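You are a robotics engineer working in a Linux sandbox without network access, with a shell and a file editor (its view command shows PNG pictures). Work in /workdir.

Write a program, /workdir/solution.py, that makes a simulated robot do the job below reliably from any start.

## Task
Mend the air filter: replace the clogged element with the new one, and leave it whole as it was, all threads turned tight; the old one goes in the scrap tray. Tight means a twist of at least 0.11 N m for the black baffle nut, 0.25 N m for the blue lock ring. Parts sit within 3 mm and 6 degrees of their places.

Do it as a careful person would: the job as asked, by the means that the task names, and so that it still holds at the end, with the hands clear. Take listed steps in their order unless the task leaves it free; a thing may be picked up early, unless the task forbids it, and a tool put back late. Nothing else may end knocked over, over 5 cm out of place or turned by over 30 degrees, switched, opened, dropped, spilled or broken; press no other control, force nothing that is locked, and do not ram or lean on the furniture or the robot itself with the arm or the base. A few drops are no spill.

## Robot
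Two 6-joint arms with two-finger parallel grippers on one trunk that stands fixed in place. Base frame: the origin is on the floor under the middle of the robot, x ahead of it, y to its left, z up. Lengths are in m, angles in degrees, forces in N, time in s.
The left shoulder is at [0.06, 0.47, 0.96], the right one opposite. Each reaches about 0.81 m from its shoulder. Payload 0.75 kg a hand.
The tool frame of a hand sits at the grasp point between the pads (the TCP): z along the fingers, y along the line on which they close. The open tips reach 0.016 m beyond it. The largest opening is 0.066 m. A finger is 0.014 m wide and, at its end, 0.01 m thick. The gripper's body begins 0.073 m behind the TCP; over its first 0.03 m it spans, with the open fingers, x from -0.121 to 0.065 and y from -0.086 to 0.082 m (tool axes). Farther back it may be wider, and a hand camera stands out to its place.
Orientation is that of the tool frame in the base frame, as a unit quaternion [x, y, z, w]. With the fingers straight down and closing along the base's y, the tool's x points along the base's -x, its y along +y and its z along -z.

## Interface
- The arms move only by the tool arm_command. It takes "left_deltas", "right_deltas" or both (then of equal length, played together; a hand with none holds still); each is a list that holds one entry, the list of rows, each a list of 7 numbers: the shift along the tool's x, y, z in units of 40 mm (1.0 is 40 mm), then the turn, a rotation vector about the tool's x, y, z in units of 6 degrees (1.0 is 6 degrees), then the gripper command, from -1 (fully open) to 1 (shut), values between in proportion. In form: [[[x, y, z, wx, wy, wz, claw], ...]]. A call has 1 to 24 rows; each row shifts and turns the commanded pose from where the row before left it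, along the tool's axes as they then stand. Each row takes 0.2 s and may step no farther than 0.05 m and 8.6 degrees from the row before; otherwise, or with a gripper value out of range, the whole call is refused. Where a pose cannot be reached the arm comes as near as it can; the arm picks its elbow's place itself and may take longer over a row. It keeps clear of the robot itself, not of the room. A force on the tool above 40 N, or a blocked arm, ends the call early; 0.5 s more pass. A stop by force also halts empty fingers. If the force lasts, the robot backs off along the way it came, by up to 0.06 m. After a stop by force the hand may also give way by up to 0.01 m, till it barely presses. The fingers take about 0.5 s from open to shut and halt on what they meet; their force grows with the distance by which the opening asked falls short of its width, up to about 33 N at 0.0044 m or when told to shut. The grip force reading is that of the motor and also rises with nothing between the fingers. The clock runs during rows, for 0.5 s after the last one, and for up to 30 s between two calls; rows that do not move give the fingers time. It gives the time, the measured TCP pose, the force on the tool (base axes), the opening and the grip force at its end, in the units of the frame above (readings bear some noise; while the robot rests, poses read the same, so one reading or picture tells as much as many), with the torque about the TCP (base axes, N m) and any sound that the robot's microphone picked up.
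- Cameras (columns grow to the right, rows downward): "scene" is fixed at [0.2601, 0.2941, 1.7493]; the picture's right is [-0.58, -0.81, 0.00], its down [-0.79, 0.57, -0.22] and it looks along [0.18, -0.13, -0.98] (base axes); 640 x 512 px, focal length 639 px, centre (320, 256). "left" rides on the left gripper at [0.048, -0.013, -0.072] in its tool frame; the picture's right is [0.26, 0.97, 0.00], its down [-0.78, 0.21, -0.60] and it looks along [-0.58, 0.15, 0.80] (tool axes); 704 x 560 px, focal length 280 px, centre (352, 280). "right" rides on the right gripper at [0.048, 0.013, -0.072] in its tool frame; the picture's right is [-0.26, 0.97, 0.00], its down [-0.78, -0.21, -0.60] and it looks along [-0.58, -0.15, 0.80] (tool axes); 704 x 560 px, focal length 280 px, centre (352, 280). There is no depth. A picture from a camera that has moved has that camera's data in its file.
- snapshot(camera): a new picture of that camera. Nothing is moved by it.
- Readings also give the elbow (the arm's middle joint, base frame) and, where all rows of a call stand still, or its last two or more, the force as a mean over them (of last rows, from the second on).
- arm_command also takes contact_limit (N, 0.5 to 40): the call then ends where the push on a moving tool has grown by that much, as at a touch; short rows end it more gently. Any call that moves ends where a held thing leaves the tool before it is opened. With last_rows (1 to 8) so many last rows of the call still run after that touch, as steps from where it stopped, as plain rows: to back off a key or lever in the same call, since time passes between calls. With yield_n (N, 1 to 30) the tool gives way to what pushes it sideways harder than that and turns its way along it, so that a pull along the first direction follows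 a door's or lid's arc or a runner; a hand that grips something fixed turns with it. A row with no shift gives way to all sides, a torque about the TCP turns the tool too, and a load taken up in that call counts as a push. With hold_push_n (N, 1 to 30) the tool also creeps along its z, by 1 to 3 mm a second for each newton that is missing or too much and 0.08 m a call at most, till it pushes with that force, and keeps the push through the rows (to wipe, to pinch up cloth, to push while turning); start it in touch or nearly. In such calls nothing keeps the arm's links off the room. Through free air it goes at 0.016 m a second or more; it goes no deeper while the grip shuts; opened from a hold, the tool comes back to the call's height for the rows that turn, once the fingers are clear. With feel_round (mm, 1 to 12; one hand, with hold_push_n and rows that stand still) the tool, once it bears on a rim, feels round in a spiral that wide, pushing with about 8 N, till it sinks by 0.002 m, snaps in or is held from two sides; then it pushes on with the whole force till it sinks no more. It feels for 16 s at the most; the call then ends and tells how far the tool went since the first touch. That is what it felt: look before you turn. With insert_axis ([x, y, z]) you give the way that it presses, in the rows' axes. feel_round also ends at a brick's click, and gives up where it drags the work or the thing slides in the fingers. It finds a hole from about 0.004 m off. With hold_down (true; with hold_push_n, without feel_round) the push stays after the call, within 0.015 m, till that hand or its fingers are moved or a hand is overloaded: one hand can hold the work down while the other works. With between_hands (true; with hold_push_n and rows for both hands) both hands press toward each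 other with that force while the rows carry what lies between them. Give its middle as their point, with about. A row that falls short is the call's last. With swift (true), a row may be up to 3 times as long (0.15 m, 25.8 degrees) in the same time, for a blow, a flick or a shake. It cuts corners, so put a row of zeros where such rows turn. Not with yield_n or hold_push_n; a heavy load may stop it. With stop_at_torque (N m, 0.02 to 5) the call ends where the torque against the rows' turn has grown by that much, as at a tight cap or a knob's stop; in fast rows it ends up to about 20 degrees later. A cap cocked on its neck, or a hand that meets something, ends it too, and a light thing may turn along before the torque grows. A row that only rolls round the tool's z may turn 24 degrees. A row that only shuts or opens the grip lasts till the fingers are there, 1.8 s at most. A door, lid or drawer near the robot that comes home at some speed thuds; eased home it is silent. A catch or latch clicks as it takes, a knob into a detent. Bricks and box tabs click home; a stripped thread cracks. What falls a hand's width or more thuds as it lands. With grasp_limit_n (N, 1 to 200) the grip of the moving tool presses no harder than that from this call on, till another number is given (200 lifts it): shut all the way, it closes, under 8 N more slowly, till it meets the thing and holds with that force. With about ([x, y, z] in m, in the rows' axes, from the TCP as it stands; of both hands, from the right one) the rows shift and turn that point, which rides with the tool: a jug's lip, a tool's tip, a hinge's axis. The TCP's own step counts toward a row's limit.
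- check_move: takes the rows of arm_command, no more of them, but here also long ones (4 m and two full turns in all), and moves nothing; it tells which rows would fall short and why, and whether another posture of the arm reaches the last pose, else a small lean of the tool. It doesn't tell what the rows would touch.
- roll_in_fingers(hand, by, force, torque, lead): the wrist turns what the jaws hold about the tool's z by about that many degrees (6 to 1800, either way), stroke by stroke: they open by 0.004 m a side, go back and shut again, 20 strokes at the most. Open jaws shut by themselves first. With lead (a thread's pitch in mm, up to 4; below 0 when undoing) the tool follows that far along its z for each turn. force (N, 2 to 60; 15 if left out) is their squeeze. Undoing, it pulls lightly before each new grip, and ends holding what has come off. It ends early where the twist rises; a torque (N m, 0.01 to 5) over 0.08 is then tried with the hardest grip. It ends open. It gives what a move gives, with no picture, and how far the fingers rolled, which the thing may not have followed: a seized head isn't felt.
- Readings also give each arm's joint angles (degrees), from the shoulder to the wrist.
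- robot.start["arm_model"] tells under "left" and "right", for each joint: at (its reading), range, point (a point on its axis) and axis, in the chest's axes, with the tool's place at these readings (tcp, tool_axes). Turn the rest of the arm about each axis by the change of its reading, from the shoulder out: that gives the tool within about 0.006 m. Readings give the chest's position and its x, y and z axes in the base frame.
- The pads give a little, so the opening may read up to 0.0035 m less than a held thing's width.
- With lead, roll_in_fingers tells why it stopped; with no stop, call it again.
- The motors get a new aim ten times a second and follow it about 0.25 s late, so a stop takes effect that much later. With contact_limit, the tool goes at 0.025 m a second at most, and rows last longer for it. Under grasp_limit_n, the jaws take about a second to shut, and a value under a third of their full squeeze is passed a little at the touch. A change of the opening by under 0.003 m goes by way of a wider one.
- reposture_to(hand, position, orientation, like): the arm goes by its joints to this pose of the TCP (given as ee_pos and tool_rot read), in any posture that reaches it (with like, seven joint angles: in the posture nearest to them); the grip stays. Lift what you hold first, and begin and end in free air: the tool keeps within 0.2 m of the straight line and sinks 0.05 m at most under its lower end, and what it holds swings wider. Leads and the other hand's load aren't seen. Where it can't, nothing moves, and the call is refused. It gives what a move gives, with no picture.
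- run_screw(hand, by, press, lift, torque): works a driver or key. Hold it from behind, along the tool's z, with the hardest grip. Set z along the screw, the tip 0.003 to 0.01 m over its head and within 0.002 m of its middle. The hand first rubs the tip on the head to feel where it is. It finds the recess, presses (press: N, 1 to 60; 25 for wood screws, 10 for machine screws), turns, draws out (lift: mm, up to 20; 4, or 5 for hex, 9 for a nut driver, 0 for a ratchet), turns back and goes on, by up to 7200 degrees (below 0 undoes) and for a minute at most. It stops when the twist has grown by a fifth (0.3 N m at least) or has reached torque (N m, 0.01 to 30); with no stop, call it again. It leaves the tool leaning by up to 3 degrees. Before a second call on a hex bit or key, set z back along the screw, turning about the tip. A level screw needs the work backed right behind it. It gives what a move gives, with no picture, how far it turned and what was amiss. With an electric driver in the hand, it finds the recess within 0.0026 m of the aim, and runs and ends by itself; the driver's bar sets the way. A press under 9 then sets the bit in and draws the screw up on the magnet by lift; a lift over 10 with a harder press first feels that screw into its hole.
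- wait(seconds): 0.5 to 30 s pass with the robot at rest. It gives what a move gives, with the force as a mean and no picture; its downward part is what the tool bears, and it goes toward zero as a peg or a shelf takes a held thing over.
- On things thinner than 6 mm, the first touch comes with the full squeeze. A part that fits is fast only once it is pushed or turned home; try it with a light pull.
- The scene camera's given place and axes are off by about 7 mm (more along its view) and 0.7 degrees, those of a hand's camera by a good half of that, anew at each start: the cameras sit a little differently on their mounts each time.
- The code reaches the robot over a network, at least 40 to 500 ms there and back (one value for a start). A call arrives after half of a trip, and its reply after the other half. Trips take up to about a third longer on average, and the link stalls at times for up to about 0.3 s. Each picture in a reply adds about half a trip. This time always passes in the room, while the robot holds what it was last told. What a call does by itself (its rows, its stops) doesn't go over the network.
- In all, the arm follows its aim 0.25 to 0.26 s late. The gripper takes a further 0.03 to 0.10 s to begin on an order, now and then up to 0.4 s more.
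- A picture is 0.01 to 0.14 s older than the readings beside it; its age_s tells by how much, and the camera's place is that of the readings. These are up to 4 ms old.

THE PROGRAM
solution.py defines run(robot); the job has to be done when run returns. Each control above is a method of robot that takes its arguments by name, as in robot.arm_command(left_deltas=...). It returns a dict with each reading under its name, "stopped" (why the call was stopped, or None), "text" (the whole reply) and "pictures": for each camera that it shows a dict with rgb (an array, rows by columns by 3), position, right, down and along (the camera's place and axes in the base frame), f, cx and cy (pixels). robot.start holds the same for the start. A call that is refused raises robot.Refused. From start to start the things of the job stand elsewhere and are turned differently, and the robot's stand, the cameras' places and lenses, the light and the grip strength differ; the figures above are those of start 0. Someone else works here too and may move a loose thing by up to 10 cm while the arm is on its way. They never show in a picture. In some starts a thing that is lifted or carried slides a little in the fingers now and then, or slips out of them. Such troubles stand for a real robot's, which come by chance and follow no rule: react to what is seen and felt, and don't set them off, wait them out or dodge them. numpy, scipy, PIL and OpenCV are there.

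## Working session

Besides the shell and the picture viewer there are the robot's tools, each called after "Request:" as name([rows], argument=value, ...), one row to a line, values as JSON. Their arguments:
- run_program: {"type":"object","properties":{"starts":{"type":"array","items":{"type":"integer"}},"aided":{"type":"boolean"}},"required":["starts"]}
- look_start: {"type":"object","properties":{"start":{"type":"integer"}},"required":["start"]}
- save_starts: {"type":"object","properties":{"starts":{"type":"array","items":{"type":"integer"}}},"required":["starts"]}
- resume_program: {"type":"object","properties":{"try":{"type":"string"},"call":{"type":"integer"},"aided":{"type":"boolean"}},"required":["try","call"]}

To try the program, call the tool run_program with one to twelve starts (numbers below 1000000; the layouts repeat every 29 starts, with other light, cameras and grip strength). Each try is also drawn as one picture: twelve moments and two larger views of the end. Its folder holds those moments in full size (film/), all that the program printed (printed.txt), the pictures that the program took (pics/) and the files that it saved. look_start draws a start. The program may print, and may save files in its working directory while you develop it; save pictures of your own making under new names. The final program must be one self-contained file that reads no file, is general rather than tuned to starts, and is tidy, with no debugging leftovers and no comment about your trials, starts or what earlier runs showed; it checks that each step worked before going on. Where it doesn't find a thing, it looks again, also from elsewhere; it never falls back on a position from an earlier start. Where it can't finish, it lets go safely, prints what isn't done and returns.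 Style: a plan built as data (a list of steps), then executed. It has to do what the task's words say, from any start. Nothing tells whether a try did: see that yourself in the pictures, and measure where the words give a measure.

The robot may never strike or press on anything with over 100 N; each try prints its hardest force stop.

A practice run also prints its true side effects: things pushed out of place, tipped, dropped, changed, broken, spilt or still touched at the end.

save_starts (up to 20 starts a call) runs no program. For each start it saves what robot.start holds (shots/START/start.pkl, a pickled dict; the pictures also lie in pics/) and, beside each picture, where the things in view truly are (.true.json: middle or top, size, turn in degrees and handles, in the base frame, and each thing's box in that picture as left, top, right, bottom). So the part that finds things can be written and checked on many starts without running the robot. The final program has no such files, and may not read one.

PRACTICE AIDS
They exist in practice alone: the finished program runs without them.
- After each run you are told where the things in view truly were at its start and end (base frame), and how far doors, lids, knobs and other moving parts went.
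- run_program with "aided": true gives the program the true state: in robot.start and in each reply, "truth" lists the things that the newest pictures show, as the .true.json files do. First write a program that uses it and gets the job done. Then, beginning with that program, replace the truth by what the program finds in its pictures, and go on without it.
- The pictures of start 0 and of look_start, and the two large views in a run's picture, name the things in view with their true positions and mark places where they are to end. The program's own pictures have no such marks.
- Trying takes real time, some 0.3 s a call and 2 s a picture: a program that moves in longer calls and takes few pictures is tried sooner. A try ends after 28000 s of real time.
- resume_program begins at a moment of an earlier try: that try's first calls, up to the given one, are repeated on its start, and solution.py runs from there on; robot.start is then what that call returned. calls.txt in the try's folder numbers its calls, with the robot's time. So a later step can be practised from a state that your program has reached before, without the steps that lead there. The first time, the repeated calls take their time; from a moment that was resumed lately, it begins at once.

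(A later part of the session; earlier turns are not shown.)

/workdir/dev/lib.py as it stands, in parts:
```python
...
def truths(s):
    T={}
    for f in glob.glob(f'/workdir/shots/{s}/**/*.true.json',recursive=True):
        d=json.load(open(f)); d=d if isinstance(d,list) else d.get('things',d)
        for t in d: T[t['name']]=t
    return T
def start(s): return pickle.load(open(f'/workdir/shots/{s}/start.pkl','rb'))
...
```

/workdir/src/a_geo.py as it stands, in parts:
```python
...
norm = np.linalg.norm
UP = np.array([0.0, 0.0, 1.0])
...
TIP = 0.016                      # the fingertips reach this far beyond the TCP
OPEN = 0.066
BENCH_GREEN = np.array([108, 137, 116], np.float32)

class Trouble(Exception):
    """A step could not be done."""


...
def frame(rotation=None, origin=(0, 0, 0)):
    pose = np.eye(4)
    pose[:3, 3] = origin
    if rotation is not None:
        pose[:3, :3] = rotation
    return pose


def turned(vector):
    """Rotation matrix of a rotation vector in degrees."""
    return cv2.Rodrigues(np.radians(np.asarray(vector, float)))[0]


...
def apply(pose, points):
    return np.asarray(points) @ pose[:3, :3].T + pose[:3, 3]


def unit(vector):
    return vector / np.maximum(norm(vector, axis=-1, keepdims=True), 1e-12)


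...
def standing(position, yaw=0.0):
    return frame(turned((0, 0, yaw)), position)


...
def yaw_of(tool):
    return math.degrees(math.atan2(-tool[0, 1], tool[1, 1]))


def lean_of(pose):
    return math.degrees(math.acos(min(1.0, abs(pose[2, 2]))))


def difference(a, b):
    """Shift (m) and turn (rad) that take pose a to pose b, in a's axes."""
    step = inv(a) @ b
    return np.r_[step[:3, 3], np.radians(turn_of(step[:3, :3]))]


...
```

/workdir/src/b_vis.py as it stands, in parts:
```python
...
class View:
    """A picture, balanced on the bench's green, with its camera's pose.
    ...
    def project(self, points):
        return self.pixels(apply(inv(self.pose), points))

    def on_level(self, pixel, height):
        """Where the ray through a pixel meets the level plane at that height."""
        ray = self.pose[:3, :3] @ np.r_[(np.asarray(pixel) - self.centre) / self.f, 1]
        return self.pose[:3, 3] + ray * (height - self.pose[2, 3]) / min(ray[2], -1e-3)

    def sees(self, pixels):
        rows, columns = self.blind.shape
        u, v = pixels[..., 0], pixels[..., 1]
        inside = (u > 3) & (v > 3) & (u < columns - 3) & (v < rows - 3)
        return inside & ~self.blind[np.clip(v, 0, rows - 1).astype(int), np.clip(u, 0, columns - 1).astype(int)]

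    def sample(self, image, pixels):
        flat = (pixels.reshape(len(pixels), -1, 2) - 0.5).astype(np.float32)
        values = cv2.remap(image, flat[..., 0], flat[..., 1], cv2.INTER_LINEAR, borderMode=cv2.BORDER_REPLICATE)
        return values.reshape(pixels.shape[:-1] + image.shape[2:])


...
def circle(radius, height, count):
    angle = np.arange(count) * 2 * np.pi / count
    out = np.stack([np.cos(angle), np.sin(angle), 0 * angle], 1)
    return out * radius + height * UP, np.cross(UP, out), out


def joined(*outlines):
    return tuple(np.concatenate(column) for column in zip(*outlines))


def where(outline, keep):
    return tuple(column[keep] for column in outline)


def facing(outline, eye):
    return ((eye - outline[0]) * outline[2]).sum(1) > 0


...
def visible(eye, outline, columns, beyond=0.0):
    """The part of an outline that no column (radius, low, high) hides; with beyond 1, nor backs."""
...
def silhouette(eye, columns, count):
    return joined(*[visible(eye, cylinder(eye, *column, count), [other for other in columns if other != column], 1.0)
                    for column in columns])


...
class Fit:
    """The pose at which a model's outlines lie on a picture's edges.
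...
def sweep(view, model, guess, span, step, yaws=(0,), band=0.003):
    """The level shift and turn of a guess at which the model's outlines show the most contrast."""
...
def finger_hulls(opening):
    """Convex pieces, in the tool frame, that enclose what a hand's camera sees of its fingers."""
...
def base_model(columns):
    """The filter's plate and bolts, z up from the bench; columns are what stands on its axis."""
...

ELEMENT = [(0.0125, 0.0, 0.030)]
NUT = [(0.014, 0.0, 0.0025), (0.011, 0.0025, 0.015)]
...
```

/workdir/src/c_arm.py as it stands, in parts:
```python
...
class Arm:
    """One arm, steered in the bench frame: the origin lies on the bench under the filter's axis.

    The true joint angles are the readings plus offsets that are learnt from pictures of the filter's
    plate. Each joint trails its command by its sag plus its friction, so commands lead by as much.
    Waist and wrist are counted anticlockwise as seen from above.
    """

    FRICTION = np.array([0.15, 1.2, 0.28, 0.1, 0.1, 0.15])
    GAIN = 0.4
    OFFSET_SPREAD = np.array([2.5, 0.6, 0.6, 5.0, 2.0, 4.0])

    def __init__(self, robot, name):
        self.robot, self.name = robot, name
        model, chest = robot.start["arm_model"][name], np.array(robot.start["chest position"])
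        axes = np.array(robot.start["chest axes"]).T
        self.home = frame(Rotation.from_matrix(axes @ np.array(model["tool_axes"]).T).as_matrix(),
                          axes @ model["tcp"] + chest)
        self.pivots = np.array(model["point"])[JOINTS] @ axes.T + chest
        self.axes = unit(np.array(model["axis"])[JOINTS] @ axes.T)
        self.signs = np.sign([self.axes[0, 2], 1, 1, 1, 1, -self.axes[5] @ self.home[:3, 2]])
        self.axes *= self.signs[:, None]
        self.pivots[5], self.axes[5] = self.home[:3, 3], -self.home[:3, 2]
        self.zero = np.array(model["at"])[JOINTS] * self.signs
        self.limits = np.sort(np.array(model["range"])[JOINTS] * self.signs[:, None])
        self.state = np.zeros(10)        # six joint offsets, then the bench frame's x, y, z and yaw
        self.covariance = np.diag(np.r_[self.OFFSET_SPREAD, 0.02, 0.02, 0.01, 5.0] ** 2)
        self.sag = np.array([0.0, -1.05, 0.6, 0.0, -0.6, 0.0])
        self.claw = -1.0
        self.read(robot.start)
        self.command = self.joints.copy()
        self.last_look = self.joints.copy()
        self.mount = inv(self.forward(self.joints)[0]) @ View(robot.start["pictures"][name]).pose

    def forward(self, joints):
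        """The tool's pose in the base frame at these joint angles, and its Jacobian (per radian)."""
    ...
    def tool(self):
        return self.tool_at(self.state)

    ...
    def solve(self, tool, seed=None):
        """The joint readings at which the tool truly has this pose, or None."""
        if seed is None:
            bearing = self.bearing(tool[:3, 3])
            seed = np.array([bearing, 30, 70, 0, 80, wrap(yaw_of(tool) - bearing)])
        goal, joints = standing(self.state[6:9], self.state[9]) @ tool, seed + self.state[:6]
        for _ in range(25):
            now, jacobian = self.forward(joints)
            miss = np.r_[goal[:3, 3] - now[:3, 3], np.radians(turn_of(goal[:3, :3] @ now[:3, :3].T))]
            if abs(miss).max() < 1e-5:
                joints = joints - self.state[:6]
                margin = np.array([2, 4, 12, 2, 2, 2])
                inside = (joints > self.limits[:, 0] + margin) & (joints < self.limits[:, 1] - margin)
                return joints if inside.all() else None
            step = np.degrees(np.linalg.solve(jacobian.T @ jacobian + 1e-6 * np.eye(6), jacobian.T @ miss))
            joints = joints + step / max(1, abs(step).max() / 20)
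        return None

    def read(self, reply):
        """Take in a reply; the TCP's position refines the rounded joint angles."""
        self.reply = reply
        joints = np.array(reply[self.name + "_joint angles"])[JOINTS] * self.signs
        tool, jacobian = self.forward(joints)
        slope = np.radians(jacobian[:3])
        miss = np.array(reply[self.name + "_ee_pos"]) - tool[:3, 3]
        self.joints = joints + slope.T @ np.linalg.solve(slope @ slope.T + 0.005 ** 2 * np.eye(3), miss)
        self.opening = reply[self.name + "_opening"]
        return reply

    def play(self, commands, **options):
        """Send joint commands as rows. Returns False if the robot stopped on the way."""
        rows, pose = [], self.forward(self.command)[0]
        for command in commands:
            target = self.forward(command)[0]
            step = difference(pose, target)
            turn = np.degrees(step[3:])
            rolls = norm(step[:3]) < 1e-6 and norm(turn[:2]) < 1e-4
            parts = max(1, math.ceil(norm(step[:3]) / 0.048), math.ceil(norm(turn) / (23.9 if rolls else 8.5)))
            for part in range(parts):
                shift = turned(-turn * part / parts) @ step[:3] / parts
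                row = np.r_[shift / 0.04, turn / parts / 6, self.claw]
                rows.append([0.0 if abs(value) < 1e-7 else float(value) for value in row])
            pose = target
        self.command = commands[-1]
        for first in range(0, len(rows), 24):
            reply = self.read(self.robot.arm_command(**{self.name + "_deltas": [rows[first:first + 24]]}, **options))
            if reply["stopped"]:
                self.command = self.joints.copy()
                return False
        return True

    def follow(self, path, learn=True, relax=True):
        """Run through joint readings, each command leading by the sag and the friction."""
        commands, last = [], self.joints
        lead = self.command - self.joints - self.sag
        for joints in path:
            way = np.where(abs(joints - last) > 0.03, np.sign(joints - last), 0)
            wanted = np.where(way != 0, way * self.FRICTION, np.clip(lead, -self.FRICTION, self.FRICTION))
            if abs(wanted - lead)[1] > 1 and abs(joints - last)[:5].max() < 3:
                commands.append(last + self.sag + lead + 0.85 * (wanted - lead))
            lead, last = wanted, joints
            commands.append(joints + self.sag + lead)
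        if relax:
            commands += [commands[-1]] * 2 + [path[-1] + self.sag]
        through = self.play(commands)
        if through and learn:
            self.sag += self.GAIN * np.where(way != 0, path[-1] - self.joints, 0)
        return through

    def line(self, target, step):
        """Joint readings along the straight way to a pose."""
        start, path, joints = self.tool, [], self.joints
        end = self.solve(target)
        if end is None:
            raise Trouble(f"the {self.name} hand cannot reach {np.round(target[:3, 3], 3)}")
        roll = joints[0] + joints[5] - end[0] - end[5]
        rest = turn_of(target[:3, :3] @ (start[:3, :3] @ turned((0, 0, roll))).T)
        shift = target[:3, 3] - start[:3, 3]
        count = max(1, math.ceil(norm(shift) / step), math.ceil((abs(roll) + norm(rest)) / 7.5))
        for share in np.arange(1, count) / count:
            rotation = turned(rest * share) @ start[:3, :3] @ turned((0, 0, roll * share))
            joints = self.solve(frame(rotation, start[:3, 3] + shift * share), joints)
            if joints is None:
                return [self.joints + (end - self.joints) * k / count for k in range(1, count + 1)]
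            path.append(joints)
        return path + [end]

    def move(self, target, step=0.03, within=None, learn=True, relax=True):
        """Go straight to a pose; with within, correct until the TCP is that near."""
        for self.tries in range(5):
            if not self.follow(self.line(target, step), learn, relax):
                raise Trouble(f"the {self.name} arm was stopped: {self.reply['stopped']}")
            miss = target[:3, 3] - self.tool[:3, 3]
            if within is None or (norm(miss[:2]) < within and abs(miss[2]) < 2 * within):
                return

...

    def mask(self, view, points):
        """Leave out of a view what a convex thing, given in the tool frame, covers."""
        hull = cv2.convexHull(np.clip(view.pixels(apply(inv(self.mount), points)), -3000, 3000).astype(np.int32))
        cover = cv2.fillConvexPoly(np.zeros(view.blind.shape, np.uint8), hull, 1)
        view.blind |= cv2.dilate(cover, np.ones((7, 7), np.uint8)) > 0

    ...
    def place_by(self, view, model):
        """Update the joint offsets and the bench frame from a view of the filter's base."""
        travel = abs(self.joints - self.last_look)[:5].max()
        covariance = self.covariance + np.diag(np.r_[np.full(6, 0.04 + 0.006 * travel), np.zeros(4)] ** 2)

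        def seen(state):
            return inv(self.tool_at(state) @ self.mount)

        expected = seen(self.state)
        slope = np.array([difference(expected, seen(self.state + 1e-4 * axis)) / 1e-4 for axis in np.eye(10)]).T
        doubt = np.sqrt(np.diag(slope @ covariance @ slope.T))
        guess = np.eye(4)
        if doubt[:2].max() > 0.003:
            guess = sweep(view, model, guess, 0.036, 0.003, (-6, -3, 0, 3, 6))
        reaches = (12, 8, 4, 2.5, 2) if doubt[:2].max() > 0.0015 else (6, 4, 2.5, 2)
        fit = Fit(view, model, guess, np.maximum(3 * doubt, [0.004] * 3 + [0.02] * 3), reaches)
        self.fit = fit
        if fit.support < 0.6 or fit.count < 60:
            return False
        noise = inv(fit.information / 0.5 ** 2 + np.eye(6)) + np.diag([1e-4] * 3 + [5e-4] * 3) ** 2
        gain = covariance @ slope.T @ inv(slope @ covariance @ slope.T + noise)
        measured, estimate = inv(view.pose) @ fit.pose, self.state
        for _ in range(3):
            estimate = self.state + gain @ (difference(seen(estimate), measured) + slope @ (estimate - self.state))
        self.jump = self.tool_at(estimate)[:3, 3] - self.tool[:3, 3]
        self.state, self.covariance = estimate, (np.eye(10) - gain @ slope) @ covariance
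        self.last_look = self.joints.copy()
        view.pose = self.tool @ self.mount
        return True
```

```bash
cd /workdir && python3 - <<'E'
p='src/b_vis.py'; s=open(p).read()
a=s.index("ELEMENT = [("); 
s=s[:a]+'''def hand_points(opening):
    """Points, in the tool frame, on the parts of a hand that could meet something."""
    points = [(x, y, -0.073) for x in np.linspace(-0.121, 0.065, 11) for y in (-0.03, 0, 0.03)]
    points += [(x, y, -0.073) for x in (-0.035, 0, 0.035) for y in np.linspace(-0.086, 0.086, 9)]
    for back in (0, 0.015, 0.03, 0.045, 0.06):
        points += [(x * (0.007 + 0.25 * back), side * (opening / 2 + y), TIP - back)
                   for x in (-1, 1) for y in (0, 0.008 + 0.4 * back) for side in (-1, 1)]
    return np.array(points)


# Round things are stacks of columns (radius, low, high), z up from the middle of the underside.
ELEMENT = [(0.01245, 0.0, 0.0297)]
NUT = [(0.0138, 0.0, 0.0035), (0.0112, 0.0035, 0.0152)]
RING = [(0.0293, 0.0, 0.0166)]
BOWL = [(0.0185, 0.0166, 0.066)]
DRAIN = [(0.0047, 0.068, 0.078)]


def element_model(eye):
    return [("grey", silhouette(eye, ELEMENT, 64))]


def close_element_model(eye):
    radius, _, top = ELEMENT[0]
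    outer = circle(radius, top, 64)
    return [("any", joined(silhouette(eye, ELEMENT, 64), where(outer, facing(outer, eye)), circle(0.0072, top, 48)))]


def nut_model(eye):
    parts = [("dark", silhouette(eye, NUT, 64))]
    if eye[2] > 0.5 * norm(eye[:2]):
        parts.append(("dark", circle(0.0033, NUT[1][2], 16)))
    return parts


def ring_model(eye):
    parts = [("blue", visible(eye, silhouette(eye, RING, 96), [(0.021, 0.0176, 0.07)] + DRAIN))]
    if eye[2] > 0.5 * norm(eye[:2]):
        lip = circle(0.0192, RING[0][2], 48)
        points, tangents, outward = where(lip, facing(lip, eye))
        parts.append(("blue", (points, tangents, -outward)))
    return parts


def bowl_model(eye):
    return ring_model(eye) + [("yellow", silhouette(eye, DRAIN, 24))]


class Part:
    """A loose round part, with where it was last seen (pose) and how it is held and seated.

    The pads take it at grip_height, where it is width across; seat is its height on the filter.
    """

    def __init__(self, name, colour, columns, model, close_model, grip_height, width, seat, lying_tilt):
        self.name, self.colour, self.columns = name, colour, columns
        self.model, self.close_model = model, close_model
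        self.grip_height, self.width, self.seat, self.lying_tilt = grip_height, width, seat, lying_tilt
        self.radius, self.height = columns[0][0], columns[-1][2]
        self.points = np.concatenate([circle(radius, z, 16)[0] for radius, *ends in columns for z in ends])
        self.pose = None

    def resting(self, tilt):
        """Its pose on the bench, tipped by this much towards x, with its middle over the origin."""
        pose = frame(turned((0, tilt, 0)))
        points = apply(pose, self.points)
        pose[:3, 3] = -apply(pose, (0, 0, self.columns[0][2] / 2))[0], 0, -points[:, 2].min()
        return pose

    @property
    def on_filter(self):
        return self.pose is not None and norm(self.pose[:2, 3]) < 0.015 and self.pose[2, 3] > 0.04


class Thread:
    """A part that screws on: how far it sinks a turn and in all, how it is gripped, how tight it is turned."""

    def __init__(self, name, part, model, grip_height, width, pitch, length, light_grip, twist):
        self.name, self.part, self.model, self.grip_height, self.width = name, part, model, grip_height, width
        self.pitch, self.length, self.light_grip, self.twist = pitch, length, light_grip, twist
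'''
open(p,'w').write(s)
p='src/a_geo.py'; s=open(p).read()
s=s.replace('''    """A step could not be done."""
''','''    """A step did not work out."""
''')
s=s.replace('''def lean_of(pose):
    return math.degrees(math.acos(min(1.0, abs(pose[2, 2]))))
''','''def tilt_of(pose):
    return math.degrees(math.acos(np.clip(pose[2, 2], -1, 1)))


def raised(pose, height):
    return frame(origin=height * UP) @ pose


def tipped(pose, vector):
    """The pose turned about its own origin by a rotation vector in the outer axes."""
    return frame(turned(vector) @ pose[:3, :3], pose[:3, 3])
''')
open(p,'w').write(s)

p='src/c_arm.py'; s=open(p).read()
s=s.replace("    GAIN = 0.4\n","").replace("self.GAIN","0.4")
s=s.replace("""        self.claw = -1.0
""","""        self.claw = -1.0
        self.load, self.hold = None, None        # the part in the fingers and its pose in the tool frame
        self.calibrated = False
""")
s=s.replace("""                inside = (joints > self.limits[:, 0] + margin) & (joints < self.limits[:, 1] - margin)
                return joints if inside.all() else None
""","""                inside = (joints > self.limits[:, 0] + margin) & (joints < self.limits[:, 1] - margin)
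                return joints if inside.all() and joints[4] > 15 else None
""")
s=s.replace('''    def read(self, reply):''','''    def in_reach(self, tool):
        """This pose, leant outward as far as the arm needs to reach it."""
        across = np.cross(UP, unit((tool[:3, 3] - self.shoulder) * (1, 1, 0)))
        for lean in range(0, 61, 5):
            if self.solve(tipped(tool, -lean * across)) is not None:
                return tipped(tool, -lean * across)
        raise Trouble(f"the {self.name} hand cannot reach {np.round(tool[:3, 3], 3)}")

    def read(self, reply):''')
a=s.index("    def play("); b=s.index("    def line(")
s=s[:a]+'''    def play(self, commands, **options):
        """Send joint commands as rows. Returns False if a stop asked for in options ended them."""
        rows, pose = [], self.forward(self.command)[0]
        for command in commands:
            target = self.forward(command)[0]
            step = difference(pose, target)
            turn = np.degrees(step[3:])
            rolls = norm(step[:3]) < 1e-6 and norm(turn[:2]) < 1e-4
            parts = max(1, math.ceil(norm(step[:3]) / 0.048), math.ceil(norm(turn) / (23.9 if rolls else 8.5)))
            for part in range(parts):
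                shift = turned(-turn * part / parts) @ step[:3] / parts
                row = np.r_[shift / 0.04, turn / parts / 6, self.claw]
                rows.append([0.0 if abs(value) < 1e-7 else float(value) for value in row])
            pose = target
        self.command = commands[-1]
        for first in range(0, len(rows), 24):
            reply = self.read(self.robot.arm_command(**{self.name + "_deltas": [rows[first:first + 24]]}, **options))
            if reply["stopped"]:
                self.command = self.joints.copy()
            if self.load and self.opening < self.load.width - 0.008:
                part, self.load = self.load, None
                raise Trouble(f"the {part.name} slipped out of the fingers")
            if reply["stopped"] and "stop_at_torque" in options and "torque" in reply["stopped"]:
                return False
            if reply["stopped"]:
                raise Trouble(f"the {self.name} arm was stopped ({reply['stopped']})")
        return True

    def follow(self, path, learn):
        """Run through joint readings, each command leading by the sag and the friction, and end relaxed."""
        commands, last = [], self.joints
        lead = self.command - self.joints - self.sag
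        for joints in path:
            way = np.where(abs(joints - last) > 0.03, np.sign(joints - last), 0)
            wanted = np.where(way != 0, way * self.FRICTION, np.clip(lead, -self.FRICTION, self.FRICTION))
            if abs(wanted - lead)[1] > 1 and abs(joints - last)[:5].max() < 3:
                commands.append(last + self.sag + lead + 0.85 * (wanted - lead))
            lead, last = wanted, joints
            commands.append(joints + self.sag + lead)
        self.play(commands + [commands[-1]] * 2 + [path[-1] + self.sag])
        if learn:
            self.sag += 0.4 * np.clip(np.where(way != 0, path[-1] - self.joints, 0), -1, 1)

'''+s[b:]
a=s.index("    def move("); b=s.index("    def mask(")
s=s[:a]+'''    def move(self, target, step=0.03, within=None, learn=True):
        """Go straight to a pose; with within, correct until the TCP is that near. Returns the miss."""
        for self.tries in range(7):
            self.follow(self.line(target, step), learn)
            miss = target[:3, 3] - self.tool[:3, 3]
            if within is None or (norm(miss[:2]) < within and abs(miss[2]) < 2 * within):
                break
        return miss

    def ease(self):
        """Stop pressing on whatever the hand bears on."""
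        self.play([self.joints + self.sag])

    def roll(self, wrist, step=23.5, **options):
        """Turn the wrist alone to this reading; rising readings undo a thread."""
        end = np.r_[self.command[:5], wrist]
        count = max(1, math.ceil(abs(wrist - self.command[5]) / step))
        path = [self.command + (end - self.command) * k / count for k in range(1, count + 1)]
        return self.play(path + [end] * 2, **options)

    def twist(self):
        """The torque with which the wrist is turning a thread home."""
        return self.reply[self.name + "_ft_torque"][2]

    def open(self, opening=OPEN):
        self.load, self.claw = None, max(-1.0, 1 - 2 * opening / OPEN)
        self.play([self.command])

    def shut(self, force, width):
        """Shut the fingers on something this wide."""
        self.claw = 1.0
        self.play([self.command], grasp_limit_n=force)
        if not -0.005 < self.opening - width < 0.0075:
            raise Trouble(f"the fingers shut to {self.opening:.4f} m instead of {width:.4f} m")

    def look(self):
        view = View(self.robot.snapshot(camera=self.name)["pictures"][self.name])
        view.pose = self.tool @ self.mount
        for piece in finger_hulls(self.opening):
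            self.mask(view, piece)
        return view

'''+s[b:]
s=s.replace("if fit.support < 0.6 or fit.count < 60:","if fit.support < 0.75 or fit.count < 70:")
open(p,'w').write(s)
E
cat > src/d_bench.py <<'E'

# ---------------------------------------------------------------- the bench

CELL = 0.004
GRID = np.stack(np.meshgrid(np.arange(-0.4, 0.4, CELL), np.arange(-0.52, 0.52, CELL), [0.0], indexing="ij"), -1)[:, :, 0]


def from_above(view, colour, height):
    """A colour's mask on the grid, taken at a height over the bench, and which cells the view shows."""
    pixels = view.project(GRID + height * UP)
    seen = view.sees(pixels)
    return view.sample(view.colour[colour], pixels) * seen, seen


def box_mean(image, size):
    return ndimage.uniform_filter(image, 2 * round(size / CELL / 2) + 1)


def find_filter(view):
    """The best supported place of the filter in a view, as (support, x, y, z, yaw)."""
    base = base_model([(0.032, 0.04, 0.075), (0.022, 0.06, 0.135)])

    def model(eye):
        ring = [(channel, (points + RING_SEAT * UP, *rest)) for channel, (points, *rest) in ring_model(eye - RING_SEAT * UP)]
        return base(eye) + ring

    count, _, sizes, middles = cv2.connectedComponentsWithStats(cv2.dilate(np.uint8(view.colour["blue"]), np.ones((5, 5))))
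    best = (0.0,)
    for blob in sorted(range(1, count), key=lambda blob: -sizes[blob, 4])[:4]:
        for bench in BENCH_HEIGHTS:
            place = view.on_level(middles[blob], bench + 0.06) - 0.06 * UP
            across = sizes[blob, 2:4].max() * norm(place + 0.06 * UP - view.pose[:3, 3]) / view.f
            if 0.035 < across < 0.13:
                guess = sweep(view, model, standing(place), 0.016, 0.004, range(-90, 90, 10), 0.004)
                fit = Fit(view, model, guess, [0.02] * 3 + [0.08] * 3, (8, 5, 3, 2))
                if fit.count > 70 and tilt_of(fit.pose) < 12:
                    best = max(best, (fit.support, *fit.pose[:3, 3], yaw_of(fit.pose)))
    return best


def find_tray(view):
    """The middle of the yellow tray, if the view shows most of it."""
    yellow, seen = from_above(view, "yellow", 0.024)
    labels, count = ndimage.label(ndimage.binary_opening(yellow > 0.5, iterations=2))
    for label in range(1, count + 1):
        cells = GRID[labels == label][:, :2].astype(np.float32)
        middle, sides, _ = cv2.minAreaRect(cells)
        if len(cells) * CELL ** 2 > 0.005 and 0.08 < min(sides) and 0.1 < max(sides) < 0.16:
            return np.array([*middle, 0.0])
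    return None


def fit_part(view, part, guess, span=0.012, yaws=(0,)):
    """How well, and at which pose near the guess, a view shows the part as it stands or lies."""
    model = part.model
    if guess[2, 3] > 0.04:
        model, span = part.close_model, 0.0
    if span:
        guess = sweep(view, model, guess, span, 0.002, yaws, 0.002)
    lying = abs(guess[2, 2]) < 0.7
    spread = [0.003, 0.004, 0.004, 0.2, 0.03, 1e-4] if lying else [0.004, 0.004, 0.003, 0.008, 0.008, 1e-4]
    fit = Fit(view, model, guess, spread, (5, 3, 2, 2))
    radius, low, high = part.columns[0]
    body = view.project(apply(fit.pose, circle(0.85 * radius, (low + high) / 2, 24)[0]))
    body = body[view.sees(body)]
    if fit.count < 24 or len(body) < 8 or view.sample(view.colour[part.colour], body).mean() < 0.5:
        return 0.0, guess
    return fit.support, fit.pose


def search_part(view, part):
    """The best supported pose of a part anywhere on the bench, in whichever way it has come to rest."""
    mask, _ = from_above(view, part.colour, part.columns[0][2] / 2)
    score = box_mean(mask, 1.6 * part.radius) - box_mean(mask, 5 * part.radius)
    peaks = (score > 0.25) & (score == ndimage.maximum_filter(score, 9))
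    best = (0.0, None)
    for place in GRID[peaks][np.argsort(-score[peaks])[:8]]:
        for tilt, yaws, handicap in ((0, (0,), 0), (180, (0,), 0.03), (part.lying_tilt, range(0, 360, 15), 0.03)):
            support, pose = fit_part(view, part, standing(place) @ part.resting(tilt), 0.016, yaws)
            if support - handicap > best[0] and -0.008 < apply(pose, part.points)[:, 2].min() < 0.016:
                best = support - handicap, pose
    return best
E
python3 - <<'E'
p='/workdir/src/a_geo.py'; s=open(p).read()
s=s.replace("BENCH_GREEN =","BENCH_HEIGHTS = np.arange(0.68, 0.81, 0.03)      # the levels at which the filter is sought\nRING_SEAT = 0.0494\nBENCH_GREEN =")
open(p,'w').write(s)
E
cat > /tmp/p.py <<'E'
exec(open('/workdir/dev/lib.py').read())
for s in range(29):
    st=start(s); F=np.array(truths(s)['blue lock ring']['centre']); F[2]=.74; t=time.time(); out=[]
    for cam in ('scene','left','right'):
        b=find_filter(View(st['pictures'][cam]))
        out.append('%.2f'%b[0]+(str(np.round((np.array(b[1:4])-F)*1000).astype(int))+' %.0f'%b[4] if b[0] else ''))
    print(s,' | '.join(o.ljust(26) for o in out),'%.1f'%(time.time()-t))
E
python3 /tmp/p.py
```

```text
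0 0.76[ 11 -12 -10] -0       | 0.22[298 109  35] 4        | 0.33[ 256 -932  -11] 38    11.6
1 0.98[ 0 -8  3] -0          | 0.91[ 0  7 -4] 2           | 0.77[  2 -35  -9] -4       10.7
2 0.96[ -9 -29   6] -1       | 0.97[ 11   9 -11] -2       | 0.81[-7 -5 -8] -1          9.5
3 0.87[-9 -2 -4] 1           | 0.83[30 29  1] 3           | 0.86[-21  18   7] 4        12.1
4 0.45[  9  -8 -25] -0       | 0.93[13  5  2] 3           | 0.90[-23   0   7] -1       11.3
5 0.95[ -6 -13  -6] -1       | 0.87[ 6 -5  6] -1          | 0.87[-8  1 -3] 2           8.9
6 0.99[14 -1 -1] -1          | 0.68[ 8 23 -3] 2           | 0.93[-16  -1   5] -1       10.5
7 1.00[-16 -12 -14] 0        | 0.94[ 6  6 -3] -3          | 0.91[10 -9 -4] -1          9.6
8 0.98[ 0 -3 10] -0          | 0.95[-1 10 -6] -1          | 0.86[ 6 -2  8] -1          10.7
9 0.97[-9  5 -6] 0           | 0.92[-10  -9   6] 1        | 0.63[ -9 -19  -4] -0       10.5
10 0.97[-15   2   0] 0        | 0.95[-15  -4  -1] -4       | 0.93[-11  -3   3] 2        11.7
11 0.95[-6 -4  2] 0           | 0.96[ -6 -13   0] -1       | 0.86[ 7 -1  2] -5          11.0
12 0.99[-15  -4  -6] -0       | 0.95[ 11  25 -12] -0       | 0.88[8 0 4] -3             9.2
13 0.97[ -1 -15  11] -0       | 0.90[-23 -16   7] -1       | 0.97[ 2 10  6] 0           14.4
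14 0.90[  3   8 -10] 1        | 0.96[ 11 -11   9] 3        | 0.32[ 278 -114  -48] -54   12.3
15 0.94[0 6 9] -0             | 0.77[ 3 15 -6] 4           | 0.92[16 -5  1] -2          12.3
16 0.96[ 3 26  1] 1           | 0.95[-28 -15  14] -1       | 0.35[ 273 -184  -40] 91    11.9
17 0.77[-3 -8  5] -0          | 0.72[17 20 -7] 1           | 0.32[292 -19 -61] -14      13.5
18 0.87[-2  4 15] -0          | 0.93[ 0 -4 -3] 1           | 0.88[-12  26  20] 0        12.2
19 0.93[-4 -9 -6] 0           | 0.95[-36 -13   0] 3        | 0.84[-5 15  1] 5           12.9
20 0.95[-4 -5  8] -0          | 0.93[-15  10   5] -2       | 0.85[ 23 -22  -2] -1       10.6
21 0.92[14 -6  6] 0           | 0.68[-27   3   7] 1        | 0.65[23 -9  4] -5          10.4
22 0.97[ 1  6 -5] 1           | 0.24[ 255 -113  -67] -42   | 1.00[11  2  0] -2          8.5
23 0.97[3 5 8] -0             | 0.94[18  1 -3] 2           | 0.92[-7 12  4] -2          12.3
24 0.74[-18 -12 -13] 1        | 0.94[-6  2 -1] -5          | 0.72[-6  0 -1] -0          12.2
25 0.97[-9 11  4] 1           | 0.65[-11   3   9] 3        | 0.62[-19   4  -8] -0       14.9
26 0.86[ 0 -1  7] 0           | 0.94[-17   0  10] -3       | 0.92[  4 -25  -5] 2        9.1
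27 0.93[-3  5 -3] 0           | 0.68[-1 -8  3] 0           | 0.38[  -9 -643  -31] 3     9.9
28 0.96[ -7 -10 -18] -0       | 0.93[-10 -16   8] -1       | 0.40[ 263 -118  -12] -11   11.3
```

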